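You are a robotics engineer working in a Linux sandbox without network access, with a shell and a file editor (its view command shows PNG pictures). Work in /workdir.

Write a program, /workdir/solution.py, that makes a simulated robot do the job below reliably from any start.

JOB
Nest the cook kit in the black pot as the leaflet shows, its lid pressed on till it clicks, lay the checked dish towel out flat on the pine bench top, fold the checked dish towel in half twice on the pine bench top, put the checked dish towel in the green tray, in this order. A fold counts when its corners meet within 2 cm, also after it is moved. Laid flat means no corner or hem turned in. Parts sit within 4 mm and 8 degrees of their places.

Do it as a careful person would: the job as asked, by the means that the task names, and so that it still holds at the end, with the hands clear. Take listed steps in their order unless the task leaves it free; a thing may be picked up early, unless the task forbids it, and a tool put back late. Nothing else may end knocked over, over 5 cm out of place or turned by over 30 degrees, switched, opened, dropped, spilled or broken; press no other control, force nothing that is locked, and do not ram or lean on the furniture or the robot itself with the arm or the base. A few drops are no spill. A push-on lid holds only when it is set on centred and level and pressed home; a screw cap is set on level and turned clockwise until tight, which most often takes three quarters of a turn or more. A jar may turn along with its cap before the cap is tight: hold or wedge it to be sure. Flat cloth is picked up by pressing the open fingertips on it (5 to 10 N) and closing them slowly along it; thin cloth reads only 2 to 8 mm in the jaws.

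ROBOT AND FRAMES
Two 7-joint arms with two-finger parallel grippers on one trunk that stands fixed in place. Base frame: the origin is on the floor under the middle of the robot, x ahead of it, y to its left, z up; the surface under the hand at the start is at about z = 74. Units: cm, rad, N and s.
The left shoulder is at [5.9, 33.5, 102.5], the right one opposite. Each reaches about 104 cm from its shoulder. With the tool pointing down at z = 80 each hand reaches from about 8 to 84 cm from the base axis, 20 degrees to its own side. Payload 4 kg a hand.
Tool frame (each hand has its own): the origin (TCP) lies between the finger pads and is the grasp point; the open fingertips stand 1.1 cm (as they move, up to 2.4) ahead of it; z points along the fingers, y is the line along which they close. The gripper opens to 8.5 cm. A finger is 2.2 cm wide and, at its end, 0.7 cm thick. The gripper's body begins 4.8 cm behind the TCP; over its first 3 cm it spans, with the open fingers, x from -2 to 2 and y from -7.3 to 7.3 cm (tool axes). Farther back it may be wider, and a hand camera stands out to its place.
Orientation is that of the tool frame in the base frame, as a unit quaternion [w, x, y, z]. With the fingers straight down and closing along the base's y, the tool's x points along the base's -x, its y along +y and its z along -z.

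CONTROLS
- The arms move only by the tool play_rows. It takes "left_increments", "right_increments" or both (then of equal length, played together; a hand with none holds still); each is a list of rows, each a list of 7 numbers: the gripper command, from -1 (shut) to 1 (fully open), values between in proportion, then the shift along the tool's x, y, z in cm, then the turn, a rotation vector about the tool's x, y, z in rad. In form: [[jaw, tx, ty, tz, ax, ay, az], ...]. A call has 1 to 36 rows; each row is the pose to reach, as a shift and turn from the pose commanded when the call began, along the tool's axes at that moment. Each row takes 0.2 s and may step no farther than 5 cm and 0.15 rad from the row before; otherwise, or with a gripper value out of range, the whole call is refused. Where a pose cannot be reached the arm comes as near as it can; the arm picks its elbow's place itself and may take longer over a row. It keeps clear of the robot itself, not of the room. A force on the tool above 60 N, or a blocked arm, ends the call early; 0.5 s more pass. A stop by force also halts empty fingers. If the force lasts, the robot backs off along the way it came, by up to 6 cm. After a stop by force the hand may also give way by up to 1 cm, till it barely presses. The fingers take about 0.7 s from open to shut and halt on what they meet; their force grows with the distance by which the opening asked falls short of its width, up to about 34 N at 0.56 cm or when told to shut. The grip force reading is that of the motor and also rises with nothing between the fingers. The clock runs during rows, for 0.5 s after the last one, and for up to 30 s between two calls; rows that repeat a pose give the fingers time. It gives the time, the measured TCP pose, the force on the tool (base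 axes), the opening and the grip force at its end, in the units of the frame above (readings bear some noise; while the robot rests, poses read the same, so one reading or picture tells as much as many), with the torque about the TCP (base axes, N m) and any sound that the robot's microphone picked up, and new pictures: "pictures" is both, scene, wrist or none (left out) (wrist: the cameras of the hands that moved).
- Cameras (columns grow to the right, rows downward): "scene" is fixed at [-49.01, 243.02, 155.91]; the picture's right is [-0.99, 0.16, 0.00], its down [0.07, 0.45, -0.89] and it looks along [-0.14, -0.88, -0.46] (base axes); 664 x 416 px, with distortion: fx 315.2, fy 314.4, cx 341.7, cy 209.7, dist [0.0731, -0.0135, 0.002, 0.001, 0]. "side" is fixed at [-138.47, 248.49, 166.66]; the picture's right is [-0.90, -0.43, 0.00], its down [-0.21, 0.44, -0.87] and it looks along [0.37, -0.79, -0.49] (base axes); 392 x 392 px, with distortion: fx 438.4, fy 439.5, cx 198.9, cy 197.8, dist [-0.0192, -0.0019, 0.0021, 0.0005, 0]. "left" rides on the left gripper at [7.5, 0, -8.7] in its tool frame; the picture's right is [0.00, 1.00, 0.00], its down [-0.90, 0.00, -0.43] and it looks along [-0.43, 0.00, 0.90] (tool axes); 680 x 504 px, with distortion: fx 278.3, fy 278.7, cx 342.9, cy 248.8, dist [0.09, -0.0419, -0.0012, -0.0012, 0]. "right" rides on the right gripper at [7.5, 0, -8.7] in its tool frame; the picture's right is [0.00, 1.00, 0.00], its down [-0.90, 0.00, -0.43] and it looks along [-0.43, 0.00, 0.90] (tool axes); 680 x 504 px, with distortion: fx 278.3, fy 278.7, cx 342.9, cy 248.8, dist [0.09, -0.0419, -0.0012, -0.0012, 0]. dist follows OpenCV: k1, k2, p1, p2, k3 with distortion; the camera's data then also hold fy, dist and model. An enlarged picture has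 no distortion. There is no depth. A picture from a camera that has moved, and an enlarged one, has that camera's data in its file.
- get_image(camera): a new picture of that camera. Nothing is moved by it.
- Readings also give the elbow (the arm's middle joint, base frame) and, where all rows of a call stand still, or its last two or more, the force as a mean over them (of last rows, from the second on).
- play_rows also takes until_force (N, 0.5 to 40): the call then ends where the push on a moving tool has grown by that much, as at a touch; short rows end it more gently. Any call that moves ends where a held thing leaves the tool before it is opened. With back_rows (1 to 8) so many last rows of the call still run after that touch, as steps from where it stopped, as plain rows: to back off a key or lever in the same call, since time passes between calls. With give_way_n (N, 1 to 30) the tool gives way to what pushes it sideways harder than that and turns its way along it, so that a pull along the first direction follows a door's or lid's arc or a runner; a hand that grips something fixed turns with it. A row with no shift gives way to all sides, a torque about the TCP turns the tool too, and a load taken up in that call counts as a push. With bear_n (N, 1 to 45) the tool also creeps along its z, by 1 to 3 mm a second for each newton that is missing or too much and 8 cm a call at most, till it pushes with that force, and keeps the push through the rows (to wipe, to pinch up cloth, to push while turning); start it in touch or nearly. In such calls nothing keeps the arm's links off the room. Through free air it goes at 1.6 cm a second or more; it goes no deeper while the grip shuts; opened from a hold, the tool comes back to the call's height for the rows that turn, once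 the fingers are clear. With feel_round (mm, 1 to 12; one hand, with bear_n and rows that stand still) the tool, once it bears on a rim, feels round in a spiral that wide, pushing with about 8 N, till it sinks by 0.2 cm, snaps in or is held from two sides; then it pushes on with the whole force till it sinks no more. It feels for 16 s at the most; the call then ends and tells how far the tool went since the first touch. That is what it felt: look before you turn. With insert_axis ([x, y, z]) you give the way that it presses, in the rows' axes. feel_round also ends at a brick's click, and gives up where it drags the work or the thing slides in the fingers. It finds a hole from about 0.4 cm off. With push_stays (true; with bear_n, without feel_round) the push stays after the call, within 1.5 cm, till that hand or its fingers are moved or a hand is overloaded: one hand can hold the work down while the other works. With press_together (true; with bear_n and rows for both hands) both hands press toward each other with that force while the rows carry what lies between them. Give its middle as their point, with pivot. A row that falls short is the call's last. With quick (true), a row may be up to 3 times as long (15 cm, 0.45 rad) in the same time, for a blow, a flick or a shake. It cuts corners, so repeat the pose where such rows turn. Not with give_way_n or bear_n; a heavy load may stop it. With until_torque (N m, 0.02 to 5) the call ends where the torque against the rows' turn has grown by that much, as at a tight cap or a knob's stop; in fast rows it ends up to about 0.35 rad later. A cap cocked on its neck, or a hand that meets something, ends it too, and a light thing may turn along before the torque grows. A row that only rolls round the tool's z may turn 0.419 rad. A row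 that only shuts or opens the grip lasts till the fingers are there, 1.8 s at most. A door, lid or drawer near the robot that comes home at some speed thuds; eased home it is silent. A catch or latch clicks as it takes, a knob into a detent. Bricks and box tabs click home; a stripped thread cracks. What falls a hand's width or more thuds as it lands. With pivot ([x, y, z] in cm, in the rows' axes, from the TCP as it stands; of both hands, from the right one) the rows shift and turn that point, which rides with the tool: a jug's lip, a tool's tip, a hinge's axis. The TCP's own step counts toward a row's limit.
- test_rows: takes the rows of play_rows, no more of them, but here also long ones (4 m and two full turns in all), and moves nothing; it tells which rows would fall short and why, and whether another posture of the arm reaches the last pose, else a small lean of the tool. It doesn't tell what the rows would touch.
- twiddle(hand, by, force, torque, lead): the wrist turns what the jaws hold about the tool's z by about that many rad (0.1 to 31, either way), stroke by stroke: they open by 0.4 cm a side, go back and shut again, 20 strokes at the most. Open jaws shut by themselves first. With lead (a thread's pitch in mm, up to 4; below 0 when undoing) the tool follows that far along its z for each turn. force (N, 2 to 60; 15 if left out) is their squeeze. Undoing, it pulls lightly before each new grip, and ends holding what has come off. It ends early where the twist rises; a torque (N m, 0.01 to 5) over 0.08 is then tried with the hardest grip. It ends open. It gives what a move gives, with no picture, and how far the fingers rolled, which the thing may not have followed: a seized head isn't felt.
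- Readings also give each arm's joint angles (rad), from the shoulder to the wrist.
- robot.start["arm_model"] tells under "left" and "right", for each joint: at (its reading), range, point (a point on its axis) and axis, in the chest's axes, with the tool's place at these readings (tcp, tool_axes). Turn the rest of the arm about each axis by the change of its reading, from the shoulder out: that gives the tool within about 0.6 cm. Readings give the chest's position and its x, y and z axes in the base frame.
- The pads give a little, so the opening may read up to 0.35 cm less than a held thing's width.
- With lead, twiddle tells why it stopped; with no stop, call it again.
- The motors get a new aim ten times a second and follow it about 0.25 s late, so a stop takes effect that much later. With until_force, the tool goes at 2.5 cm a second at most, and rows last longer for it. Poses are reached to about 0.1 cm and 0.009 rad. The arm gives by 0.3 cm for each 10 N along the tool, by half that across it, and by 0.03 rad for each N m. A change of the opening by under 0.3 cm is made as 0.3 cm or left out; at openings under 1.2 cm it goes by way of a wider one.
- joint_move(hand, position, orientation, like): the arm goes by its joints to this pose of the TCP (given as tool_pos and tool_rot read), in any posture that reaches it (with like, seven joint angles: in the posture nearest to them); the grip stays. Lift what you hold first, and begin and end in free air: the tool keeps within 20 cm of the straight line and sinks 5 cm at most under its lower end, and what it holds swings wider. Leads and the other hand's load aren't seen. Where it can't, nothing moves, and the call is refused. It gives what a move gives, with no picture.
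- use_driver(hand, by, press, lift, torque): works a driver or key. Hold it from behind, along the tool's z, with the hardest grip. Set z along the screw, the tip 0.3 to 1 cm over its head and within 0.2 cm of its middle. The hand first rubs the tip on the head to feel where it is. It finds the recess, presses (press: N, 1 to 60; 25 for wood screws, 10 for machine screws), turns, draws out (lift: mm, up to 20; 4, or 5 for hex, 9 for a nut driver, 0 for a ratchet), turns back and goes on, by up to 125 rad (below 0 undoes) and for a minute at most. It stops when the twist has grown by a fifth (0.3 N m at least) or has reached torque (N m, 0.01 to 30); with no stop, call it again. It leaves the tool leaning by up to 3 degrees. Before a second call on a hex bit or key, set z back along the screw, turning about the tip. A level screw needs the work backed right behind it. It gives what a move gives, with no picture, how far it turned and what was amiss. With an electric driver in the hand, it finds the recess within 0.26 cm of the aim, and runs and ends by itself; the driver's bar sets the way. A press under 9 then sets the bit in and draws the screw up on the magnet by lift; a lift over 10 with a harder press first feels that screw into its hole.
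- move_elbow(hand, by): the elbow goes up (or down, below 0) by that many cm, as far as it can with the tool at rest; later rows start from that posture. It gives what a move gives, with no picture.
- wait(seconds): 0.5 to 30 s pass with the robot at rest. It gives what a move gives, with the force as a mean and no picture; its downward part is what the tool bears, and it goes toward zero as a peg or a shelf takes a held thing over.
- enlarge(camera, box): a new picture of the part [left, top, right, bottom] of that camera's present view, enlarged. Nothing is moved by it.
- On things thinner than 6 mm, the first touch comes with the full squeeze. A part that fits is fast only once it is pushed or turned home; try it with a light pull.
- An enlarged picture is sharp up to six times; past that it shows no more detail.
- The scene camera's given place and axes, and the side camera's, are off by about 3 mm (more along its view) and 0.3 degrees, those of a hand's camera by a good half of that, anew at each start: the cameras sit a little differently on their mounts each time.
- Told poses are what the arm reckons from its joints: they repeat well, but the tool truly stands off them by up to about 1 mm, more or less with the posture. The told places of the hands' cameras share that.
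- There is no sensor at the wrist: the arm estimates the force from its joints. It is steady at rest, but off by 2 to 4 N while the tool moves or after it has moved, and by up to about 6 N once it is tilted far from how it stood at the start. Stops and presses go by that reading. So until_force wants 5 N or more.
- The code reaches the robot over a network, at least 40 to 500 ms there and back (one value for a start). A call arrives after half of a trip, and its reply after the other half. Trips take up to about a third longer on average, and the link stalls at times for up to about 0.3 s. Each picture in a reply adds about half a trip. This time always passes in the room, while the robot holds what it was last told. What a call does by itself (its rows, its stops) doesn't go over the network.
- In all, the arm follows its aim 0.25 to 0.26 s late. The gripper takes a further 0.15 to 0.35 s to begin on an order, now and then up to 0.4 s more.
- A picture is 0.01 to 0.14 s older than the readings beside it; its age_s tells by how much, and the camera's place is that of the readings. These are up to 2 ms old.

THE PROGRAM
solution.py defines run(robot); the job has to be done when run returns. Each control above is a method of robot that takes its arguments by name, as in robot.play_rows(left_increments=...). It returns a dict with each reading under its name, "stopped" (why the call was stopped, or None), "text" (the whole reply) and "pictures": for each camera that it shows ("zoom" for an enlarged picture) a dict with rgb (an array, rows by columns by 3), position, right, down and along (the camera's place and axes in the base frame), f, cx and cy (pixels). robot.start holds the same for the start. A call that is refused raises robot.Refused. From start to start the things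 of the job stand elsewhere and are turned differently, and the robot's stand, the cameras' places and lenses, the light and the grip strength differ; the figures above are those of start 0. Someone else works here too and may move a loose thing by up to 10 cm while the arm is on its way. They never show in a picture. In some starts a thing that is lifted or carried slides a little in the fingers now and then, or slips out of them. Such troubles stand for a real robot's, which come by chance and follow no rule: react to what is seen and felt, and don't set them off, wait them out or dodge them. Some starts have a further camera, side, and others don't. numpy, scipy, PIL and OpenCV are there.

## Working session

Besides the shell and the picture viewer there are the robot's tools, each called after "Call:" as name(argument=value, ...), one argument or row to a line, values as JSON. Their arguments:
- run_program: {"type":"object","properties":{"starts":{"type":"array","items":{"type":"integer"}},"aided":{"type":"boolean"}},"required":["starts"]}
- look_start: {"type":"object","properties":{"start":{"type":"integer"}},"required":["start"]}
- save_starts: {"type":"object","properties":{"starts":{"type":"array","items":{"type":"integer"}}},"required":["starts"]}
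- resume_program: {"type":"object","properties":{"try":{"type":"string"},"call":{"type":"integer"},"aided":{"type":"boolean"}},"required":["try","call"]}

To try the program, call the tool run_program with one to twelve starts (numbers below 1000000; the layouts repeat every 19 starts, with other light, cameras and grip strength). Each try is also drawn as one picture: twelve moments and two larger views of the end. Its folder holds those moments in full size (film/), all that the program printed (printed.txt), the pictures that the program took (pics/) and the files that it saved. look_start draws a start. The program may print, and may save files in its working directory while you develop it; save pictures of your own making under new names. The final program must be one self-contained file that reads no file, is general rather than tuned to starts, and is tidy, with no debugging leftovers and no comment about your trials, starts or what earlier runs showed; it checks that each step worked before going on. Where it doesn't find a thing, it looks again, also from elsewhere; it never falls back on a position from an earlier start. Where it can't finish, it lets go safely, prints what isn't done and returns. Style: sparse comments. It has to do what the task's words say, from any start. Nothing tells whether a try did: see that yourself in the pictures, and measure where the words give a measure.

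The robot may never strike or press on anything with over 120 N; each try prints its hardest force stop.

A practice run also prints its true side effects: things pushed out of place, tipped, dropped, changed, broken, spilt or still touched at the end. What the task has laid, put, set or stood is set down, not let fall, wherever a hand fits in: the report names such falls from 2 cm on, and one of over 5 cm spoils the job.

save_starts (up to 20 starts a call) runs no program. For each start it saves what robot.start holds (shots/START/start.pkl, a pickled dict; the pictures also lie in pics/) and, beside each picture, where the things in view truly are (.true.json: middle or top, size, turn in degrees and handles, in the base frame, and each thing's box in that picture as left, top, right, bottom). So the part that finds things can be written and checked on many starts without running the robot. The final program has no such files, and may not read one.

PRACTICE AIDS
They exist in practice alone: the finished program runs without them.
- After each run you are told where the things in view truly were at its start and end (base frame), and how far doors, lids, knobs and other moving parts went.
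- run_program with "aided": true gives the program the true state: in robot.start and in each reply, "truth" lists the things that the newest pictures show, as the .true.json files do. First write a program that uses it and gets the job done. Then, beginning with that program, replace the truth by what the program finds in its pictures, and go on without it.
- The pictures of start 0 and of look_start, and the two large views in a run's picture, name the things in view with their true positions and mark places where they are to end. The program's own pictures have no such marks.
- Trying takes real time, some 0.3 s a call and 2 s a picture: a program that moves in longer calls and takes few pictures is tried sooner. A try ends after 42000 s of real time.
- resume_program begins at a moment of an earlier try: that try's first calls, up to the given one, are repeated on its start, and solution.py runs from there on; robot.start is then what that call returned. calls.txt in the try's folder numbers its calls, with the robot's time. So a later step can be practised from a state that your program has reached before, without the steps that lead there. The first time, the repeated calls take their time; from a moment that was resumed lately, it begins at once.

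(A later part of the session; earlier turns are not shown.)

Call:
run_program(
  starts=[172,173,174,175,176,177,178,179,180,181,182,183],
  aided=true,
)

```text
start 172: the program ran to its end; ended at 1339 s after 629 calls; force stops 0; side effects: none; picture: runs/126_start172/film.png
truly, at the start (base frame, cm): windscreen ring middle [57.5, 28.5, 77.7], turned -90.0 degrees; brass dish middle [34.9, 32.8, 75.9], turned -20.0 degrees; purple can stove middle [45.6, 30.7, 77.2], turned 144.0 degrees; orange flame cover middle [46.3, 12.5, 76.7], turned -90.0 degrees; white fuel measure middle [48.4, 20.1, 75.7], turned -54.0 degrees; billy lid middle [34.9, 14.5, 76.3], turned 75.0 degrees; checked dish towel middle [60.3, -8.7, 76.5], its own corners [[59.9, -23.6, 74.1], [56.1, -12.4, 74.1], [66.7, 2.9, 74.1], [69.9, -8.1, 74.1]], 18% lying open; pine bench top top [66.5, -15.5, 74.0], turned 90.0 degrees; camp tray top [47.2, -41.7, 74.4], turned -77.0 degrees; cook kit board middle [47.5, 21.0, 75.0], turned -90.0 degrees; black billy pot middle [57.3, 13.8, 78.8], turned -90.0 degrees
truly, at the end (base frame, cm): windscreen ring middle [57.7, 13.8, 78.0], turned -90.0 degrees; brass dish middle [57.5, 13.9, 76.2], turned -21.0 degrees; purple can stove middle [57.7, 13.9, 77.7], turned 144.0 degrees; orange flame cover middle [57.7, 13.9, 79.7], turned -90.0 degrees; billy lid middle [57.7, 13.9, 83.4], turned 74.0 degrees; checked dish towel middle [48.1, -16.8, 75.6], its own corners [[47.7, -25.0, 76.8], [50.5, -20.1, 74.1], [56.8, -0.1, 74.7], [46.1, -13.1, 74.1]], 21% lying open; pine bench top top [66.5, -15.5, 74.0], turned 90.0 degrees; camp tray top [47.2, -41.7, 74.4], turned -76.0 degrees; black billy pot middle [57.7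, 13.9, 78.8], turned -90.0 degrees; cook kit board middle [47.5, 21.0, 75.0], turned -90.0 degrees
truly, parts that move: brown kit box right side turns from 90 (shut) to 0 (open) degrees: 0 at the start, 0 to 0 on the way, 0 at the end
Not done: time.

start 173: the program ran to its end; ended at 1306 s after 623 calls; force stops 0; side effects: none; picture: runs/126_start173/film.png
truly, at the start (base frame, cm): windscreen ring middle [62.1, 37.1, 77.7], turned 12.0 degrees; brass dish middle [39.5, 33.6, 75.9], turned -15.0 degrees; purple can stove middle [49.2, 33.9, 77.2], turned -1.0 degrees; orange flame cover middle [51.3, 17.5, 76.7], turned -90.0 degrees; white fuel measure middle [50.5, 26.2, 75.7], turned -90.0 degrees; billy lid middle [38.7, 18.7, 76.3], turned -70.0 degrees; checked dish towel middle [64.3, -3.9, 76.7], its own corners [[66.2, -17.4, 74.1], [61.7, -7.4, 74.1], [70.6, 8.5, 74.1], [61.5, -8.9, 80.5]], 15% lying open; pine bench top top [71.5, -10.5, 74.0], turned 90.0 degrees; camp tray top [49.8, -48.4, 74.4], turned -88.0 degrees; cook kit board middle [52.5, 26.0, 75.0], turned -90.0 degrees; black billy pot middle [62.3, 18.8, 78.8], turned -90.0 degrees
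truly, at the end (base frame, cm): windscreen ring middle [62.4, 18.8, 78.0], turned 11.0 degrees; brass dish middle [62.2, 18.9, 76.2], turned -15.0 degrees; purple can stove middle [62.5, 18.8, 77.7], turned 0.0 degrees; orange flame cover middle [62.5, 18.8, 79.7], turned -89.0 degrees; billy lid middle [62.4, 18.8, 83.4], turned -70.0 degrees; checked dish towel middle [55.5, -9.2, 74.2], its own corners [[76.1, -27.0, 75.6], [76.7, 6.1, 75.7], [35.1, 9.7, 75.0], [33.8, -25.4, 74.1]], 96% lying open; pine bench top top [71.5, -10.5, 74.0], turned 90.0 degrees; camp tray top [49.8, -48.3, 74.4], turned -88.0 degrees; black billy pot middle [62.4, 18.8, 78.8], turned -91.0 degrees; cook kit leaflet middle [96.1, -12.0, 87.3], turned -94.0 degrees; cook kit board middle [52.5, 26.0, 75.0], turned -90.0 degrees; three-armed rotor middle [71.7, 7.0, 42.8], turned -90.0 degrees; wind gauge base middle [68.0, -10.5, 45.6], turned -90.0 degrees
truly, parts that move: brown kit box right side turns from 90 (shut) to 0 (open) degrees: 0 at the start, 0 to 0 on the way, 0 at the end; brown kit box right back ear turns from 90 (shut) to 0 (open) degrees: 0 at the start, 0 to 0 on the way, 0 at the end
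Not done: time.

start 174: the program ran to its end; ended at 1430 s after 667 calls; force stops 0; side effects: none; picture: runs/126_start174/film.png
truly, at the start (base frame, cm): windscreen ring middle [52.5, 42.3, 77.7], turned -74.0 degrees; brass dish middle [31.9, 36.5, 75.9], turned 26.0 degrees; purple can stove middle [41.5, 39.5, 77.2], turned -90.0 degrees; orange flame cover middle [41.3, 22.5, 76.7], turned -90.0 degrees; white fuel measure middle [41.5, 33.3, 75.7], turned -104.0 degrees; billy lid middle [31.3, 25.0, 76.3], turned -90.0 degrees; checked dish towel middle [49.6, -0.3, 76.9], its own corners [[50.0, -13.4, 74.1], [46.1, -2.9, 74.1], [57.1, 9.4, 74.1], [47.3, -5.6, 80.5]], 15% lying open; pine bench top top [61.5, -5.5, 74.0], turned 90.0 degrees; camp tray top [41.5, -42.3, 74.4], turned -98.0 degrees; black billy pot middle [52.3, 23.8, 78.8], turned -90.0 degrees; cook kit board middle [42.5, 31.0, 75.0], turned -90.0 degrees
truly, at the end (base frame, cm): windscreen ring middle [52.5, 24.1, 78.0], turned -74.0 degrees; brass dish middle [52.6, 23.9, 76.2], turned 24.0 degrees; purple can stove middle [52.3, 23.9, 77.7], turned -90.0 degrees; orange flame cover middle [52.4, 24.1, 79.7], turned -87.0 degrees; billy lid middle [52.5, 24.1, 83.4], turned -90.0 degrees; checked dish towel middle [40.0, -42.4, 74.9], its own corners [[32.7, -30.4, 74.7], [34.3, -30.2, 75.2], [33.6, -30.8, 74.5], [34.0, -30.7, 75.3]], 26% lying open; pine bench top top [61.5, -5.5, 74.0], turned 90.0 degrees; camp tray top [41.4, -42.3, 74.4], turned -98.0 degrees; black billy pot middle [52.5, 24.1, 78.8], turned -90.0 degrees; cook kit board middle [42.5, 31.0, 75.0], turned -90.0 degrees
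truly, parts that move: brown kit box right side turns from 90 (shut) to 0 (open) degrees: 0 at the start, 0 to 0 on the way, 0 at the end
Not done: time.

start 175: the program ran to its end; ended at 1078 s after 433 calls; force stops 0; side effects: none; picture: runs/126_start175/film.png
truly, at the start (base frame, cm): windscreen ring middle [56.3, 25.7, 77.7], turned -166.0 degrees; brass dish middle [33.0, 25.8, 75.9], turned -18.0 degrees; purple can stove middle [46.5, 24.5, 77.2], turned -90.0 degrees; orange flame cover middle [46.3, 7.5, 76.7], turned -90.0 degrees; white fuel measure middle [46.9, 17.6, 75.7], turned 73.0 degrees; billy lid middle [36.3, 10.0, 76.3], turned -90.0 degrees; checked dish towel middle [53.0, -13.7, 76.3], its own corners [[53.5, -26.6, 74.1], [48.2, -17.9, 74.1], [60.7, -5.2, 74.1], [63.2, -14.0, 74.7]], 17% lying open; pine bench top top [66.5, -20.5, 74.0], turned 90.0 degrees; camp tray top [48.4, -55.2, 74.4], turned -91.0 degrees; cook kit board middle [47.5, 16.0, 75.0], turned -90.0 degrees; black billy pot middle [57.3, 8.8, 78.8], turned -90.0 degrees
truly, at the end (base frame, cm): windscreen ring middle [57.5, 8.8, 78.0], turned -167.0 degrees; brass dish middle [57.5, 9.0, 76.2], turned -19.0 degrees; purple can stove middle [57.5, 8.8, 77.7], turned -92.0 degrees; billy lid middle [57.4, 8.9, 83.4], turned -90.0 degrees; checked dish towel middle [46.8, -55.2, 74.8], its own corners [[39.2, -44.3, 75.8], [38.5, -44.8, 74.7], [38.7, -44.5, 74.8], [39.0, -44.2, 74.9]], 26% lying open; pine bench top top [66.5, -20.5, 74.0], turned 90.0 degrees; camp tray top [48.4, -55.2, 74.4], turned -91.0 degrees; cook kit board middle [47.5, 16.0, 75.0], turned -90.0 degrees; black billy pot middle [57.4, 8.9, 78.8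], turned -91.0 degrees

start 176: the program ran to its end; ended at 1277 s after 610 calls; force stops 0; side effects: none; picture: runs/126_start176/film.png
truly, at the start (base frame, cm): windscreen ring middle [51.1, 27.0, 77.7], turned -4.0 degrees; brass dish middle [27.6, 26.5, 75.9], turned 163.0 degrees; purple can stove middle [41.5, 29.5, 77.2], turned -90.0 degrees; orange flame cover middle [41.3, 12.5, 76.7], turned -90.0 degrees; white fuel measure middle [40.5, 21.2, 75.7], turned -90.0 degrees; billy lid middle [31.3, 15.0, 76.3], turned -90.0 degrees; checked dish towel middle [56.9, -13.4, 76.3], its own corners [[56.5, -27.1, 74.1], [52.6, -17.2, 74.1], [62.1, 0.5, 74.1], [63.4, -16.8, 74.6]], 19% lying open; pine bench top top [61.5, -15.5, 74.0], turned 90.0 degrees; camp tray top [41.6, -48.4, 74.4], turned -73.0 degrees; cook kit board middle [42.5, 21.0, 75.0], turned -90.0 degrees; black billy pot middle [52.3, 13.8, 78.8], turned -90.0 degrees
truly, at the end (base frame, cm): windscreen ring middle [52.5, 13.7, 78.0], turned -4.0 degrees; brass dish middle [52.5, 13.6, 76.2], turned 163.0 degrees; purple can stove middle [52.4, 13.6, 77.7], turned -44.0 degrees; orange flame cover middle [52.5, 13.7, 79.7], turned -90.0 degrees; billy lid middle [52.4, 13.7, 83.4], turned -90.0 degrees; checked dish towel middle [40.1, -48.8, 74.9], its own corners [[29.9, -41.0, 75.2], [29.1, -40.6, 74.5], [29.1, -40.4, 74.9], [29.5, -41.1, 75.0]], 26% lying open; pine bench top top [61.5, -15.5, 74.0], turned 90.0 degrees; camp tray top [41.8, -48.6, 74.4], turned -73.0 degrees; black billy pot middle [52.4, 13.7, 78.8], turned -90.0 degrees; cook kit board middle [42.5, 21.0, 75.0], turned -90.0 degrees
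truly, parts that move: brown kit box right side turns from 90 (shut) to 0 (open) degrees: 0 at the start, 0 to 0 on the way, 0 at the end; brown kit box right front ear turns from 90 (shut) to 0 (open) degrees: -0 at the start, -0 to -0 on the way, -0 at the end
Not done: time.

start 177: the program ran to its end; ended at 1295 s after 593 calls; force stops 0; side effects: none; picture: runs/126_start177/film.png
truly, at the start (base frame, cm): windscreen ring middle [52.2, 21.5, 77.7], turned -166.0 degrees; brass dish middle [29.2, 27.1, 75.9], turned 143.0 degrees; purple can stove middle [41.5, 24.5, 77.2], turned -90.0 degrees; orange flame cover middle [41.3, 7.5, 76.7], turned -90.0 degrees; white fuel measure middle [40.5, 16.2, 75.7], turned -90.0 degrees; billy lid middle [31.3, 10.0, 76.3], turned -90.0 degrees; checked dish towel middle [52.2, -15.7, 76.6], its own corners [[53.8, -29.5, 74.1], [48.5, -17.7, 74.1], [58.5, -6.3, 74.1], [48.2, -20.0, 77.8]], 16% lying open; pine bench top top [61.5, -20.5, 74.0], turned 90.0 degrees; camp tray top [43.7, -54.5, 74.4], turned -82.0 degrees; black billy pot middle [52.3, 8.8, 78.8], turned -90.0 degrees; cook kit board middle [42.5, 16.0, 75.0], turned -90.0 degrees
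truly, at the end (base frame, cm): windscreen ring middle [52.1, 8.6, 78.0], turned -166.0 degrees; brass dish middle [52.2, 8.7, 76.2], turned 144.0 degrees; purple can stove middle [52.3, 8.5, 77.7], turned -90.0 degrees; orange flame cover middle [52.3, 8.5, 79.7], turned -90.0 degrees; billy lid middle [52.2, 8.6, 83.4], turned -90.0 degrees; checked dish towel middle [46.1, -23.4, 74.5], its own corners [[58.3, -44.6, 74.8], [29.7, -41.8, 74.1], [29.7, -1.6, 74.2], [63.6, -5.0, 74.8]], 83% lying open; pine bench top top [61.5, -20.5, 74.0], turned 90.0 degrees; camp tray top [43.8, -54.5, 74.4], turned -82.0 degrees; black billy pot middle [52.2, 8.6, 78.8], turned -90.0 degrees; cook kit board middle [42.5, 16.0, 75.0], turned -90.0 degrees; cook kit leaflet middle [88.7, -26.8, 87.3], turned -91.0 degrees
truly, parts that move: brown kit box right side turns from 90 (shut) to 0 (open) degrees: 0 at the start, 0 to 0 on the way, 0 at the end
Not done: time.

start 178: the program ran to its end; ended at 1401 s after 597 calls; force stops 0; side effects: none; picture: runs/126_start178/film.png
truly, at the start (base frame, cm): windscreen ring middle [58.7, 28.0, 77.7], turned 85.0 degrees; brass dish middle [32.7, 22.3, 75.9], turned -146.0 degrees; purple can stove middle [47.5, 27.5, 77.2], turned -131.0 degrees; orange flame cover middle [46.3, 7.5, 76.7], turned -90.0 degrees; white fuel measure middle [46.7, 13.9, 75.7], turned 114.0 degrees; billy lid middle [36.3, 10.0, 76.3], turned -90.0 degrees; checked dish towel middle [57.9, -19.1, 76.8], its own corners [[60.9, -33.4, 74.1], [54.5, -24.3, 74.1], [62.0, -7.5, 74.1], [57.9, -24.0, 81.0]], 16% lying open; pine bench top top [66.5, -20.5, 74.0], turned 90.0 degrees; camp tray top [46.7, -57.7,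 74.4], turned -91.0 degrees; cook kit board middle [47.5, 16.0, 75.0], turned -90.0 degrees; black billy pot middle [57.3, 8.8, 78.8], turned -90.0 degrees
truly, at the end (base frame, cm): windscreen ring middle [57.5, 8.9, 78.0], turned 85.0 degrees; brass dish middle [57.5, 8.9, 76.2], turned -146.0 degrees; purple can stove middle [57.7, 8.9, 77.7], turned -132.0 degrees; orange flame cover middle [57.6, 9.0, 79.7], turned -90.0 degrees; billy lid middle [57.6, 8.9, 83.4], turned -90.0 degrees; checked dish towel middle [63.0, -30.1, 75.3], its own corners [[63.9, -3.6, 74.5], [55.6, -30.6, 75.7], [65.6, -46.1, 77.0], [49.5, -34.8, 74.5]], 29% lying open; pine bench top top [66.5, -20.5, 74.0], turned 90.0 degrees; camp tray top [46.8, -57.6, 74.4], turned -91.0 degrees; black billy pot middle [57.6, 8.9, 78.8], turned -91.0 degrees; cook kit board middle [47.5, 16.0, 75.0], turned -90.0 degrees; cook kit leaflet middle [94.4, -26.0, 87.3], turned -89.0 degrees; three-armed rotor middle [66.7, -3.0, 42.8], turned -90.0 degrees
truly, parts that move: brown kit box right side turns from 90 (shut) to 0 (open) degrees: 0 at the start, 0 to 0 on the way, 0 at the end
Not done: time.

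start 179: the program ran to its end; ended at 1284 s after 599 calls; force stops 0; side effects: none; picture: runs/126_start179/film.png
truly, at the start (base frame, cm): windscreen ring middle [52.5, 38.5, 77.7], turned -90.0 degrees; brass dish middle [29.6, 42.7, 75.9], turned -130.0 degrees; purple can stove middle [41.0, 42.3, 77.2], turned 84.0 degrees; orange flame cover middle [41.3, 22.5, 76.7], turned -90.0 degrees; white fuel measure middle [43.9, 29.9, 75.7], turned 157.0 degrees; billy lid middle [31.3, 25.0, 76.3], turned -90.0 degrees; checked dish towel middle [47.9, -3.9, 76.2], its own corners [[52.5, -16.9, 74.1], [45.5, -7.9, 74.1], [49.6, 10.6, 74.1], [56.9, -3.3, 74.3]], 19% lying open; pine bench top top [61.5, -5.5, 74.0], turned 90.0 degrees; camp tray top [41.8, -34.6, 74.4], turned -89.0 degrees; cook kit board middle [42.5, 31.0, 75.0], turned -90.0 degrees; black billy pot middle [52.3, 23.8, 78.8], turned -90.0 degrees; green tray middle [41.8, -34.6, 75.5], turned -89.0 degrees
truly, at the end (base frame, cm): windscreen ring middle [52.2, 23.8, 78.0], turned -90.0 degrees; brass dish middle [52.1, 24.0, 76.2], turned -130.0 degrees; purple can stove middle [52.2, 23.8, 77.7], turned 83.0 degrees; orange flame cover middle [52.2, 23.7, 79.7], turned -89.0 degrees; billy lid middle [52.1, 23.8, 83.4], turned -92.0 degrees; checked dish towel middle [57.7, -8.2, 75.2], its own corners [[56.6, -24.9, 75.6], [56.4, -21.0, 76.6], [50.0, 8.5, 74.2], [59.2, 10.8, 75.3]], 25% lying open; pine bench top top [61.5, -5.5, 74.0], turned 90.0 degrees; camp tray top [41.5, -35.2, 74.4], turned -90.0 degrees; black billy pot middle [52.1, 23.8, 78.8], turned -90.0 degrees; cook kit leaflet middle [86.7, 1.7, 87.3], turned -89.0 degrees; cook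 kit board middle [42.5, 31.0, 75.0], turned -90.0 degrees
truly, parts that move: brown kit box right side turns from 90 (shut) to 0 (open) degrees: 0 at the start, 0 to 0 on the way, 0 at the end
Not done: time.

start 180: the program ran to its end; ended at 1286 s after 621 calls; force stops 0; side effects: none; picture: runs/126_start180/film.png
truly, at the start (base frame, cm): windscreen ring middle [52.5, 28.5, 77.7], turned -90.0 degrees; brass dish middle [29.1, 32.1, 75.9], turned 140.0 degrees; purple can stove middle [41.5, 29.5, 77.2], turned -90.0 degrees; orange flame cover middle [41.3, 12.5, 76.7], turned -90.0 degrees; white fuel measure middle [37.2, 20.4, 75.7], turned 167.0 degrees; billy lid middle [28.4, 15.3, 76.3], turned -2.0 degrees; checked dish towel middle [47.8, -8.7, 76.6], its own corners [[48.2, -21.5, 74.1], [44.4, -10.7, 74.1], [55.0, 0.8, 74.1], [49.8, -12.1, 80.6]], 15% lying open; pine bench top top [61.5, -15.5, 74.0], turned 90.0 degrees; camp tray top [43.2, -50.5, 74.4], turned -96.0 degrees; cook kit board middle [42.5, 21.0, 75.0], turned -90.0 degrees; black billy pot middle [52.3, 13.8, 78.8], turned -90.0 degrees
truly, at the end (base frame, cm): windscreen ring middle [52.4, 14.0, 78.0], turned -90.0 degrees; brass dish middle [52.3, 14.0, 76.2], turned 142.0 degrees; purple can stove middle [52.3, 14.0, 77.7], turned -89.0 degrees; orange flame cover middle [52.5, 14.0, 79.7], turned -89.0 degrees; billy lid middle [52.3, 14.0, 83.4], turned -1.0 degrees; checked dish towel middle [45.9, -19.3, 74.4], its own corners [[29.8, -34.6, 74.3], [62.4, -39.0, 74.5], [62.6, 2.1, 74.5], [29.0, -0.5, 74.1]], 85% lying open; pine bench top top [61.5, -15.5, 74.0], turned 90.0 degrees; camp tray top [43.4, -50.3, 74.4], turned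 -96.0 degrees; cook kit board middle [42.5, 21.0, 75.0], turned -90.0 degrees; black billy pot middle [52.3, 14.0, 78.8], turned -90.0 degrees
truly, parts that move: brown kit box right side turns from 90 (shut) to 0 (open) degrees: 0 at the start, 0 to 0 on the way, 0 at the end; brown kit box right front ear turns from 90 (shut) to 0 (open) degrees: -0 at the start, -0 to -0 on the way, -0 at the end
Not done: time.

start 181: the program ran to its end; ended at 1311 s after 585 calls; force stops 0; side effects: none; picture: runs/126_start181/film.png
truly, at the start (base frame, cm): windscreen ring middle [62.5, 23.5, 77.7], turned -90.0 degrees; brass dish middle [42.5, 22.7, 75.9], turned 88.0 degrees; purple can stove middle [51.5, 24.5, 77.2], turned -90.0 degrees; orange flame cover middle [51.8, 9.2, 76.7], turned 11.0 degrees; white fuel measure middle [50.5, 16.2, 75.7], turned -90.0 degrees; billy lid middle [41.3, 10.0, 76.3], turned -90.0 degrees; checked dish towel middle [61.7, -18.7, 76.1], its own corners [[62.0, -32.3, 74.1], [56.5, -22.7, 74.1], [66.5, -8.5, 74.1], [73.3, -15.3, 74.2]], 22% lying open; pine bench top top [71.5, -20.5, 74.0], turned 90.0 degrees; camp tray top [52.7, -47.8, 74.4], turned -100.0 degrees; cook kit board middle [52.5, 16.0, 75.0], turned -90.0 degrees; black billy pot middle [62.3, 8.8, 78.8], turned -90.0 degrees; green tray middle [52.7, -47.8, 75.5], turned -100.0 degrees
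truly, at the end (base frame, cm): windscreen ring middle [62.4, 9.0, 78.0], turned -90.0 degrees; brass dish middle [62.5, 9.0, 76.2], turned 89.0 degrees; purple can stove middle [62.5, 8.9, 77.7], turned -91.0 degrees; orange flame cover middle [62.5, 8.9, 79.7], turned 11.0 degrees; billy lid middle [62.4, 8.9, 83.4], turned -90.0 degrees; checked dish towel middle [57.8, -22.3, 74.5], its own corners [[38.8, -32.1, 74.1], [36.3, -10.5, 74.9], [77.7, -4.1, 74.1], [78.4, -38.6, 74.4]], 76% lying open; pine bench top top [71.5, -20.5, 74.0], turned 90.0 degrees; camp tray top [52.7, -47.5, 74.4], turned -101.0 degrees; black billy pot middle [62.4, 8.9, 78.8], turned -90.0 degrees; cook kit leaflet middle [101.2, -13.0, 87.3], turned -92.0 degrees; cook kit board middle [52.5, 16.0, 75.0], turned -90.0 degrees; three-armed rotor middle [71.7, -3.0, 42.8], turned -90.0 degrees
truly, parts that move: brown kit box right side turns from 90 (shut) to 0 (open) degrees: 0 at the start, 0 to 0 on the way, 0 at the end
Not done: time.

start 182: the program ran to its end; ended at 1118 s after 471 calls; force stops 0; side effects: none; picture: runs/126_start182/film.png
truly, at the start (base frame, cm): windscreen ring middle [52.5, 32.8, 77.7], turned 109.0 degrees; brass dish middle [29.2, 30.9, 75.9], turned 162.0 degrees; purple can stove middle [41.5, 29.5, 77.2], turned -90.0 degrees; orange flame cover middle [41.3, 12.5, 76.7], turned -90.0 degrees; white fuel measure middle [51.2, 22.9, 75.7], turned -73.0 degrees; billy lid middle [31.4, 13.4, 76.3], turned -90.0 degrees; checked dish towel middle [52.0, -10.5, 76.6], its own corners [[53.3, -22.8, 74.1], [48.1, -13.0, 74.1], [60.4, 0.7, 74.1], [57.6, -11.8, 75.6]], 15% lying open; pine bench top top [61.5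, -15.5, 74.0], turned 90.0 degrees; camp tray top [40.3, -44.9, 74.4], turned -87.0 degrees; black billy pot middle [52.3, 13.8, 78.8], turned -90.0 degrees; cook kit board middle [42.5, 21.0, 75.0], turned -90.0 degrees
truly, at the end (base frame, cm): windscreen ring middle [52.4, 13.8, 78.0], turned 110.0 degrees; brass dish middle [52.2, 13.9, 76.2], turned 162.0 degrees; purple can stove middle [52.5, 13.7, 77.7], turned -90.0 degrees; orange flame cover middle [52.4, 13.7, 79.7], turned -88.0 degrees; billy lid middle [52.3, 13.8, 83.4], turned -91.0 degrees; checked dish towel middle [38.5, -44.9, 74.9], its own corners [[29.7, -34.3, 75.1], [30.6, -34.8, 75.5], [30.5, -34.4, 75.3], [30.3, -34.2, 75.0]], 26% lying open; pine bench top top [61.5, -15.5, 74.0], turned 90.0 degrees; camp tray top [40.0, -44.8, 74.4], turned -87.0 degrees; cook kit board middle [42.5, 21.0, 75.0], turned -90.0 degrees; black billy pot middle [52.3, 13.8, 78.8], turned -90.0 degrees
truly, parts that move: brown kit box right side turns from 90 (shut) to 0 (open) degrees: 0 at the start, 0 to 0 on the way, 0 at the end

start 183: the program ran to its end; ended at 1296 s after 512 calls; force stops 0; side effects: none; picture: runs/126_start183/film.png
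truly, at the start (base frame, cm): windscreen ring middle [55.5, 37.1, 77.7], turned -174.0 degrees; brass dish middle [33.7, 35.8, 75.9], turned 102.0 degrees; purple can stove middle [44.7, 34.0, 77.2], turned -94.0 degrees; orange flame cover middle [46.3, 17.5, 76.7], turned -90.0 degrees; white fuel measure middle [45.5, 26.2, 75.7], turned -90.0 degrees; billy lid middle [34.4, 18.0, 76.3], turned 55.0 degrees; checked dish towel middle [53.3, -5.2, 76.7], its own corners [[54.0, -18.8, 74.1], [49.6, -7.8, 74.1], [60.1, 7.0, 74.1], [54.9, -12.3, 80.7]], 16% lying open; pine bench top top [66.5, -10.5, 74.0], turned 90.0 degrees; camp tray top [45.3, -42.5, 74.4], turned -94.0 degrees; cook kit board middle [47.5, 26.0, 75.0], turned -90.0 degrees; black billy pot middle [57.3, 18.8, 78.8], turned -90.0 degrees
truly, at the end (base frame, cm): windscreen ring middle [57.4, 18.6, 78.0], turned -174.0 degrees; brass dish middle [57.4, 18.8, 76.2], turned 102.0 degrees; purple can stove middle [57.5, 18.5, 77.7], turned -93.0 degrees; orange flame cover middle [57.4, 18.5, 79.7], turned -89.0 degrees; billy lid middle [57.4, 18.6, 83.4], turned 55.0 degrees; checked dish towel middle [50.5, -12.5, 74.3], its own corners [[30.5, -28.6, 74.8], [28.1, 2.3, 74.8], [70.9, 6.1, 75.0], [72.1, -28.9, 74.6]], 92% lying open; pine bench top top [66.5, -10.5, 74.0], turned 90.0 degrees; camp tray top [45.5, -42.7, 74.4], turned -93.0 degrees; black billy pot middle [57.4, 18.6, 78.8], turned -90.0 degrees; cook kit leaflet middle [92.2, -12.8, 87.3], turned -103.0 degrees; cook kit board middle [47.5, 26.0, 75.0], turned -90.0 degrees; three-armed rotor middle [66.7, 7.0, 42.8], turned -90.0 degrees
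truly, parts that move: brown kit box right side turns from 90 (shut) to 0 (open) degrees: 0 at the start, 0 to 0 on the way, 0 at the end
Not done: time.
```

```bash
cd /workdir; python3 dev/story.py 126; python3 dev/f3.py 126 released,checked
```

```text
172 kit@192 (.18) s46 L0+ (.76) L1+ (.94) f4/0.31 P (.95) f3/0.13 Q3.5 (.97) f0/0.24 P (.97) f0/0.23 L0+ (.97) f0/0.10 Q0.8 (.99) f0/0.09 FLAT@682 fan[0.1,0.3] chk0.9 fan[0.35,0.5] chk0.5 OK@874 U:again (.24) s50 L0+ U:stopped_in_row (.20) s39 s49 U:missed
173 kit@224 (.15) s49 L0+ (.86) f20/0.49 L1+ (.93) f6/0.11 L0+ (.93) f5/0.43 P (.90) f12/0.43 L1+ (.95) f0/0.13 Q2.6 (.99) f0/0.11 FLAT@737 fan[1.2,0.25] chk2.0 fan[0.55,0.35] chk2.0 OK@932 U:again (.20) s34 s37 s50 L0+
174 kit@189 (.15) s49 L0+ (.94) L1+ (.98) f0/0.29 P (.99) f0/0.28 U:stopped_in_row (.27) s0 s0 s50 L1+ (.97) f0/0.33 P (.97) f0/0.16 Q1.3 (.98) f0/0.16 FLAT@861 fan[2.15,0.4] chk2.9 U:not_quartered (.26) s44 s50 L1+ (.97) f0/0.19 P (.99) f0/0.19 Q1.3 (.99) f0/0.17 FLAT@1219 fan[1.15,0.5] chk1.9 fan[1.4,0.7] chk1.7 U:not_in_the_tra
175 kit@253 (.17) s49 L1+ (.86) f29/0.49 L0+ (.96) f4/0.37 P U:out_of_reach (.96) f4/0.37 L1+ (.97) f0/0.12 Q1.7 (.99) f0/0.11 FLAT@809 fan[0.3,0.25] chk1.5 fan[0.7,0.4] chk1.4 OK@1052
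176 kit@204 (.19) s50 L1+ (.96) f3/0.11 Q0.6 (.98) f2/0.11 FLAT@472 fan[0.15,0.2] chk0.6 fan[0.9,0.25] chk0.9 OK@667 U:again (.19) s49 L0+ (.91) f22/0.37 L1+ (.93) f4/0.11 L0+ (.96) f0/0.14 FLAT@1048 fan[0.45,0.45] chk1.0 U:not_quartered
177 kit@189 (.16) s45 L0+ (.76) f50/0.49 L1+ (.98) f0/0.10 Q0.7 (.00) f0/0.10 FLAT@527 fan[1.15,0.15] chk1.2 fan[1.35,0.15] chk1.5 OK@724 U:again (.18) s50 U:None (.22) s37 s50 L1+ (.90) f14/0.19 P (.91) f14/0.10 L1+
178 kit@226 (.16) s47 L1+ (.82) f38/0.49 L0+ (.97) f0/0.33 P (.00) f0/0.21 L1+ (.00) f0/0.10 FLAT@697 fan[0.65,0.25] chk1.4 fan[1.05,0.3] chk1.9 OK@912 U:again (.16) s29 s34 s34 s36 s36 L1+
179 kit@196 (.19) U:missed (.20) s50 L1+ (.99) f0/0.14 FLAT@491 fan[1.6,0.25] chk2.4 U:not_quartered (.26) s39 s50 L0+ (.98) f1/0.31 P (.96) f1/0.31 L1+ (.95) f4/0.31 P (.96) f3/0.21 P (.00) f0/0.14 FLAT@964 fan[0.85,0.3] chk2.5 U:not_quartered (.26) s31 s38 s38 L1+
180 kit@180 (.15) s40 s44 s50 L0+ (.96) f0/0.13 Q2.3 (.00) f0/0.12 FLAT@505 fan[1.2,0.15] chk1.4 fan[1.8,0.3] chk2.2 U:not_in_the_tra (.14) s0 s0 s39 L1+ (.53) s49 L0+ (.95) f5/0.37 P (.93) f0/0.34 P (.97) f0/0.24 L1+ (.96) f3/0.24 P
181 kit@190 (.22) s40 s47 L1+ (.52) s50 L0+ (.90) f13/0.31 P U:out_of_reach (.90) f12/0.31 P U:out_of_reach (.90) f12/0.31 s50 L0+ (.97) f1/0.31 P (.92) f1/0.31 L1+ (.96) f2/0.31 P (.96) f1/0.31 P (.93) f1/0.31 L0+ (.95) f4/0.31 P (.98) f1/0.31 P U:out_of_reach (.98) f1/0.31 L0+ (.98) f1/0.31 P (.97) f1/0.31 L0+
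182 kit@226 (.15) s45 L0+ (.57) L1+ (.83) f37/0.49 L1- (.88) f23/0.49 L0+ (.87) f28/0.43 L1+ (.97) f0/0.09 Q1.7 (.98) f0/0.10 FLAT@878 fan[0.25,0.35] chk0.6 fan[0.6,0.85] chk1.1 OK@1094
183 kit@242 (.16) s49 L1+ (.76) f39/0.49 L0+ (.98) f0/0.18 P (.99) f0/0.14 Q0.7 (.00) f0/0.14 FLAT@613 fan[0.25,0.35] chk1.8 U:not_quartered (.25) s30 s40 s49 U:no_free_corner (.27) s50 L1+ (.92) f10/0.43 P (.90) f19/0.49 L0+
172 call 366 L [-0.2,-0.5,-0.1] R [-0.1,-0.4,-1.2] grip 0.92 0.24 35.80 
     rel (-0.0  0.1 1.1) ( 0.1  0.5 0.8) ( 0.3  0.5 0.5) ( 0.3  0.1 1.1) max 0.8 top 1.9 
     che (-0.0  0.0 1.0) ( 0.1  0.5 0.7) ( 0.3  0.5 0.4) ( 0.3 -0.1 1.1) max 0.9 top 1.9 [0.1, 0.3]
     che (-0.1 -0.2 1.5) (-0.0  0.1 1.3) (-0.0  0.1 1.1) ( 0.2  0.1 1.5) max 0.5 top 4.2 [0.35, 0.5]
173 call 398 L [1.5,-0.6,-2.3] R [0.6,-0.5,-0.7] grip 1.10 0.22 38.20 
     rel ( 0.6 -0.1 0.1) ( 0.6  1.5 2.5) ( 0.2  0.5 0.9) ( 0.1  0.5 0.6) max 2.9 top 2.5 
     che ( 0.6 -0.2 0.1) ( 0.5  0.9 1.8) ( 0.3  0.6 0.6) ( 0.1  0.5 0.4) max 2.0 top 2.2 [1.2, 0.25]
     che ( 0.2  1.2 0.5) (-0.1 -0.1 2.0) ( 0.0 -0.3 0.9) (-0.2 -0.7 0.6) max 2.0 top 3.5 [0.55, 0.35]
174 call 442 L [0.4,-0.8,-0.3] R [0.6,-1.6,-0.5] grip 1.13 0.24 35.90 
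     rel ( 0.8 -1.9 0.1) ( 0.1  0.3 1.2) ( 0.6 -0.5 0.1) ( 0.6  0.1 1.3) max 2.6 top 2.5 
     che ( 0.7 -2.5 0.1) (-0.2  0.2 0.5) ( 0.6 -0.5 0.1) ( 0.4 -0.1 0.7) max 2.9 top 2.0 [2.15, 0.4]
174 call 596 L [0.5,-1.3,-0.1] R [0.2,-1.3,-0.9] grip 1.07 0.28 14.40 
     rel (-0.2 -0.6 0.4) (-0.2  1.2 0.7) ( 0.4  0.3 0.0) ( 0.3  0.5 0.9) max 1.8 top 2.1 
     che (-0.3 -0.6 0.1) (-0.4  1.2 0.6) ( 0.3  0.3 0.1) ( 0.0  0.4 0.7) max 1.9 top 2.1 [1.15, 0.5]
     che (-0.0 -1.0 0.7) (-0.3  0.6 1.2) ( 0.3 -0.1 0.5) ( 0.1  0.4 1.3) max 1.7 top 2.4 [1.4, 0.7]
175 call 364 L [0.4,0.1,-1.3] R [0.7,0.1,-0.1] grip 1.10 0.25 43.90 
     rel ( 0.3  0.4 1.8) ( 0.6  0.3 0.3) (-0.0  0.4 0.5) (-0.1  0.4 0.6) max 1.5 top 2.3 
     che ( 0.2  0.5 1.6) ( 0.6  0.3 0.2) (-0.0  0.4 0.4) (-0.1  0.4 0.5) max 1.5 top 2.3 [0.3, 0.25]
     che (-0.2  0.4 1.8) ( 0.4 -0.4 0.7) ( 0.1 -0.1 0.8) (-0.2  0.1 0.9) max 1.4 top 2.2 [0.7, 0.4]
176 call 279 L [0.3,0.7,-0.1] R [0.5,-0.1,-0.1] grip 0.92 0.26 39.50 
     rel (-0.1  0.2 0.2) (-0.1  0.2 0.5) ( 0.1  0.2 0.7) ( 0.2  0.1 0.1) max 0.6 top 2.1 
     che (-0.1  0.2 0.2) (-0.1  0.2 0.5) ( 0.1  0.1 0.7) ( 0.2  0.1 0.1) max 0.6 top 2.3 [0.15, 0.2]
     che (-0.2 -0.3 0.6) ( 0.1 -0.2 1.0) (-0.1  0.5 1.1) ( 0.0  0.0 0.5) max 0.9 top 3.5 [0.9, 0.25]
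176 call 532 L [-0.2,0.9,-1.9] R [0.2,0.5,-0.7] grip 1.07 0.29 12.10 
     rel ( 0.8  0.4 1.0) ( 0.4  0.4 0.1) (-0.1  0.2 0.6) ( 0.6  0.4 0.7) max 1.0 top 2.2 
     che ( 0.8  0.4 0.7) ( 0.4  0.4 0.1) (-0.1  0.2 0.4) ( 0.6  0.4 0.5) max 1.0 top 2.2 [0.45, 0.45]
177 call 299 L [0.3,-0.5,0.0] R [0.6,-0.7,-0.5] grip 1.13 0.27 15.20 
     rel ( 0.3 -0.3 1.0) ( 0.1  0.9 0.8) ( 0.5  0.1 0.1) ( 0.5  0.6 1.1) max 1.2 top 2.2 
     che ( 0.2 -0.4 0.9) ( 0.1  0.8 0.7) ( 0.5 -0.0 0.1) ( 0.5  0.6 1.0) max 1.2 top 2.2 [1.15, 0.15]
     che (-0.1 -0.6 1.1) (-0.1  0.3 0.9) ( 0.1 -0.5 0.5) ( 0.0  0.8 1.2) max 1.5 top 3.6 [1.35, 0.15]
178 call 343 L [0.1,0.3,-1.4] R [0.7,-0.4,-0.1] grip 1.13 0.24 40.90 
     rel (-0.2  0.6 1.5) ( 0.5 -0.1 0.3) (-0.1  0.4 0.4) (-0.1  0.3 0.5) max 1.6 top 2.2 
     che (-0.2  0.5 1.2) ( 0.4 -0.2 0.2) (-0.1  0.4 0.2) (-0.2  0.2 0.3) max 1.4 top 2.2 [0.65, 0.25]
     che (-0.2  0.7 1.9) ( 0.3 -0.6 0.7) (-0.1  0.1 0.7) (-0.1 -0.1 0.9) max 1.9 top 2.5 [1.05, 0.3]
179 call 291 L [0.3,-0.6,-0.3] R [-0.6,0.3,-0.5] grip 0.90 0.23 33.70 
     rel (-0.1 -0.9 1.0) ( 0.1  0.7 0.3) ( 0.6 -0.2 0.1) ( 0.6  0.8 3.1) max 3.2 top 3.1 
     che (-0.1 -1.6 0.3) (-0.1  0.8 0.3) ( 0.5 -0.2 0.1) ( 0.0  0.2 1.2) max 2.4 top 2.1 [1.6, 0.25]
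179 call 491 L [-0.5,0.2,-1.3] R [0.4,0.3,-0.5] grip 1.13 0.29 15.50 
     rel ( 0.4 -0.6 0.6) ( 0.5 -2.2 0.1) ( 0.3 -1.8 1.2) ( 1.1 -0.9 0.1) max 1.7 top 2.0 
     che ( 0.3 -0.5 0.4) ( 0.6 -3.0 0.1) ( 0.3 -2.2 0.5) ( 1.1 -1.0 0.1) max 2.5 top 1.8 [0.85, 0.3]
180 call 305 L [0.6,0.1,-1.9] R [0.2,-0.5,-0.2] grip 0.90 0.23 33.80 
     rel ( 0.3 -0.7 0.1) ( 0.2  0.6 2.4) ( 0.4  0.5 1.6) ( 0.3 -0.4 0.3) max 2.6 top 2.4 
     che ( 0.3 -0.7 0.1) ( 0.2  0.1 1.2) ( 0.1  0.6 0.4) ( 0.2 -0.4 0.2) max 1.4 top 2.1 [1.2, 0.15]
     che (-0.1 -0.9 0.5) ( 0.1  0.5 1.7) ( 0.1  1.2 1.1) (-0.0 -0.7 0.7) max 2.2 top 3.7 [1.8, 0.3]
182 call 400 L [0.4,-0.1,-1.1] R [0.1,-0.3,0.0] grip 1.09 0.28 12.70 
     rel ( 0.0 -0.2 0.7) ( 0.3  0.3 1.3) ( 0.0  0.3 1.2) (-0.2  0.1 0.7) max 0.8 top 2.1 
     che (-0.1  0.0 0.6) ( 0.2  0.1 1.0) (-0.1  0.4 0.9) (-0.3  0.2 0.6) max 0.6 top 2.1 [0.25, 0.35]
     che (-0.1 -0.6 1.1) ( 0.4  0.3 1.5) (-0.0  0.2 1.3) (-0.2  0.0 1.0) max 1.1 top 2.6 [0.6, 0.85]
183 call 298 L [0.5,0.5,-0.8] R [-0.1,-0.2,-1.0] grip 0.84 0.24 33.60 
     rel ( 0.3 -0.5 1.0) ( 0.5 -0.1 1.5) ( 0.6 -0.9 2.1) ( 0.2 -0.4 0.1) max 2.1 top 2.5 
     che ( 0.3 -0.7 0.7) ( 0.3 -0.4 0.9) ( 0.5 -2.1 0.6) (-0.0 -0.4 0.1) max 1.8 top 2.3 [0.25, 0.35]
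```

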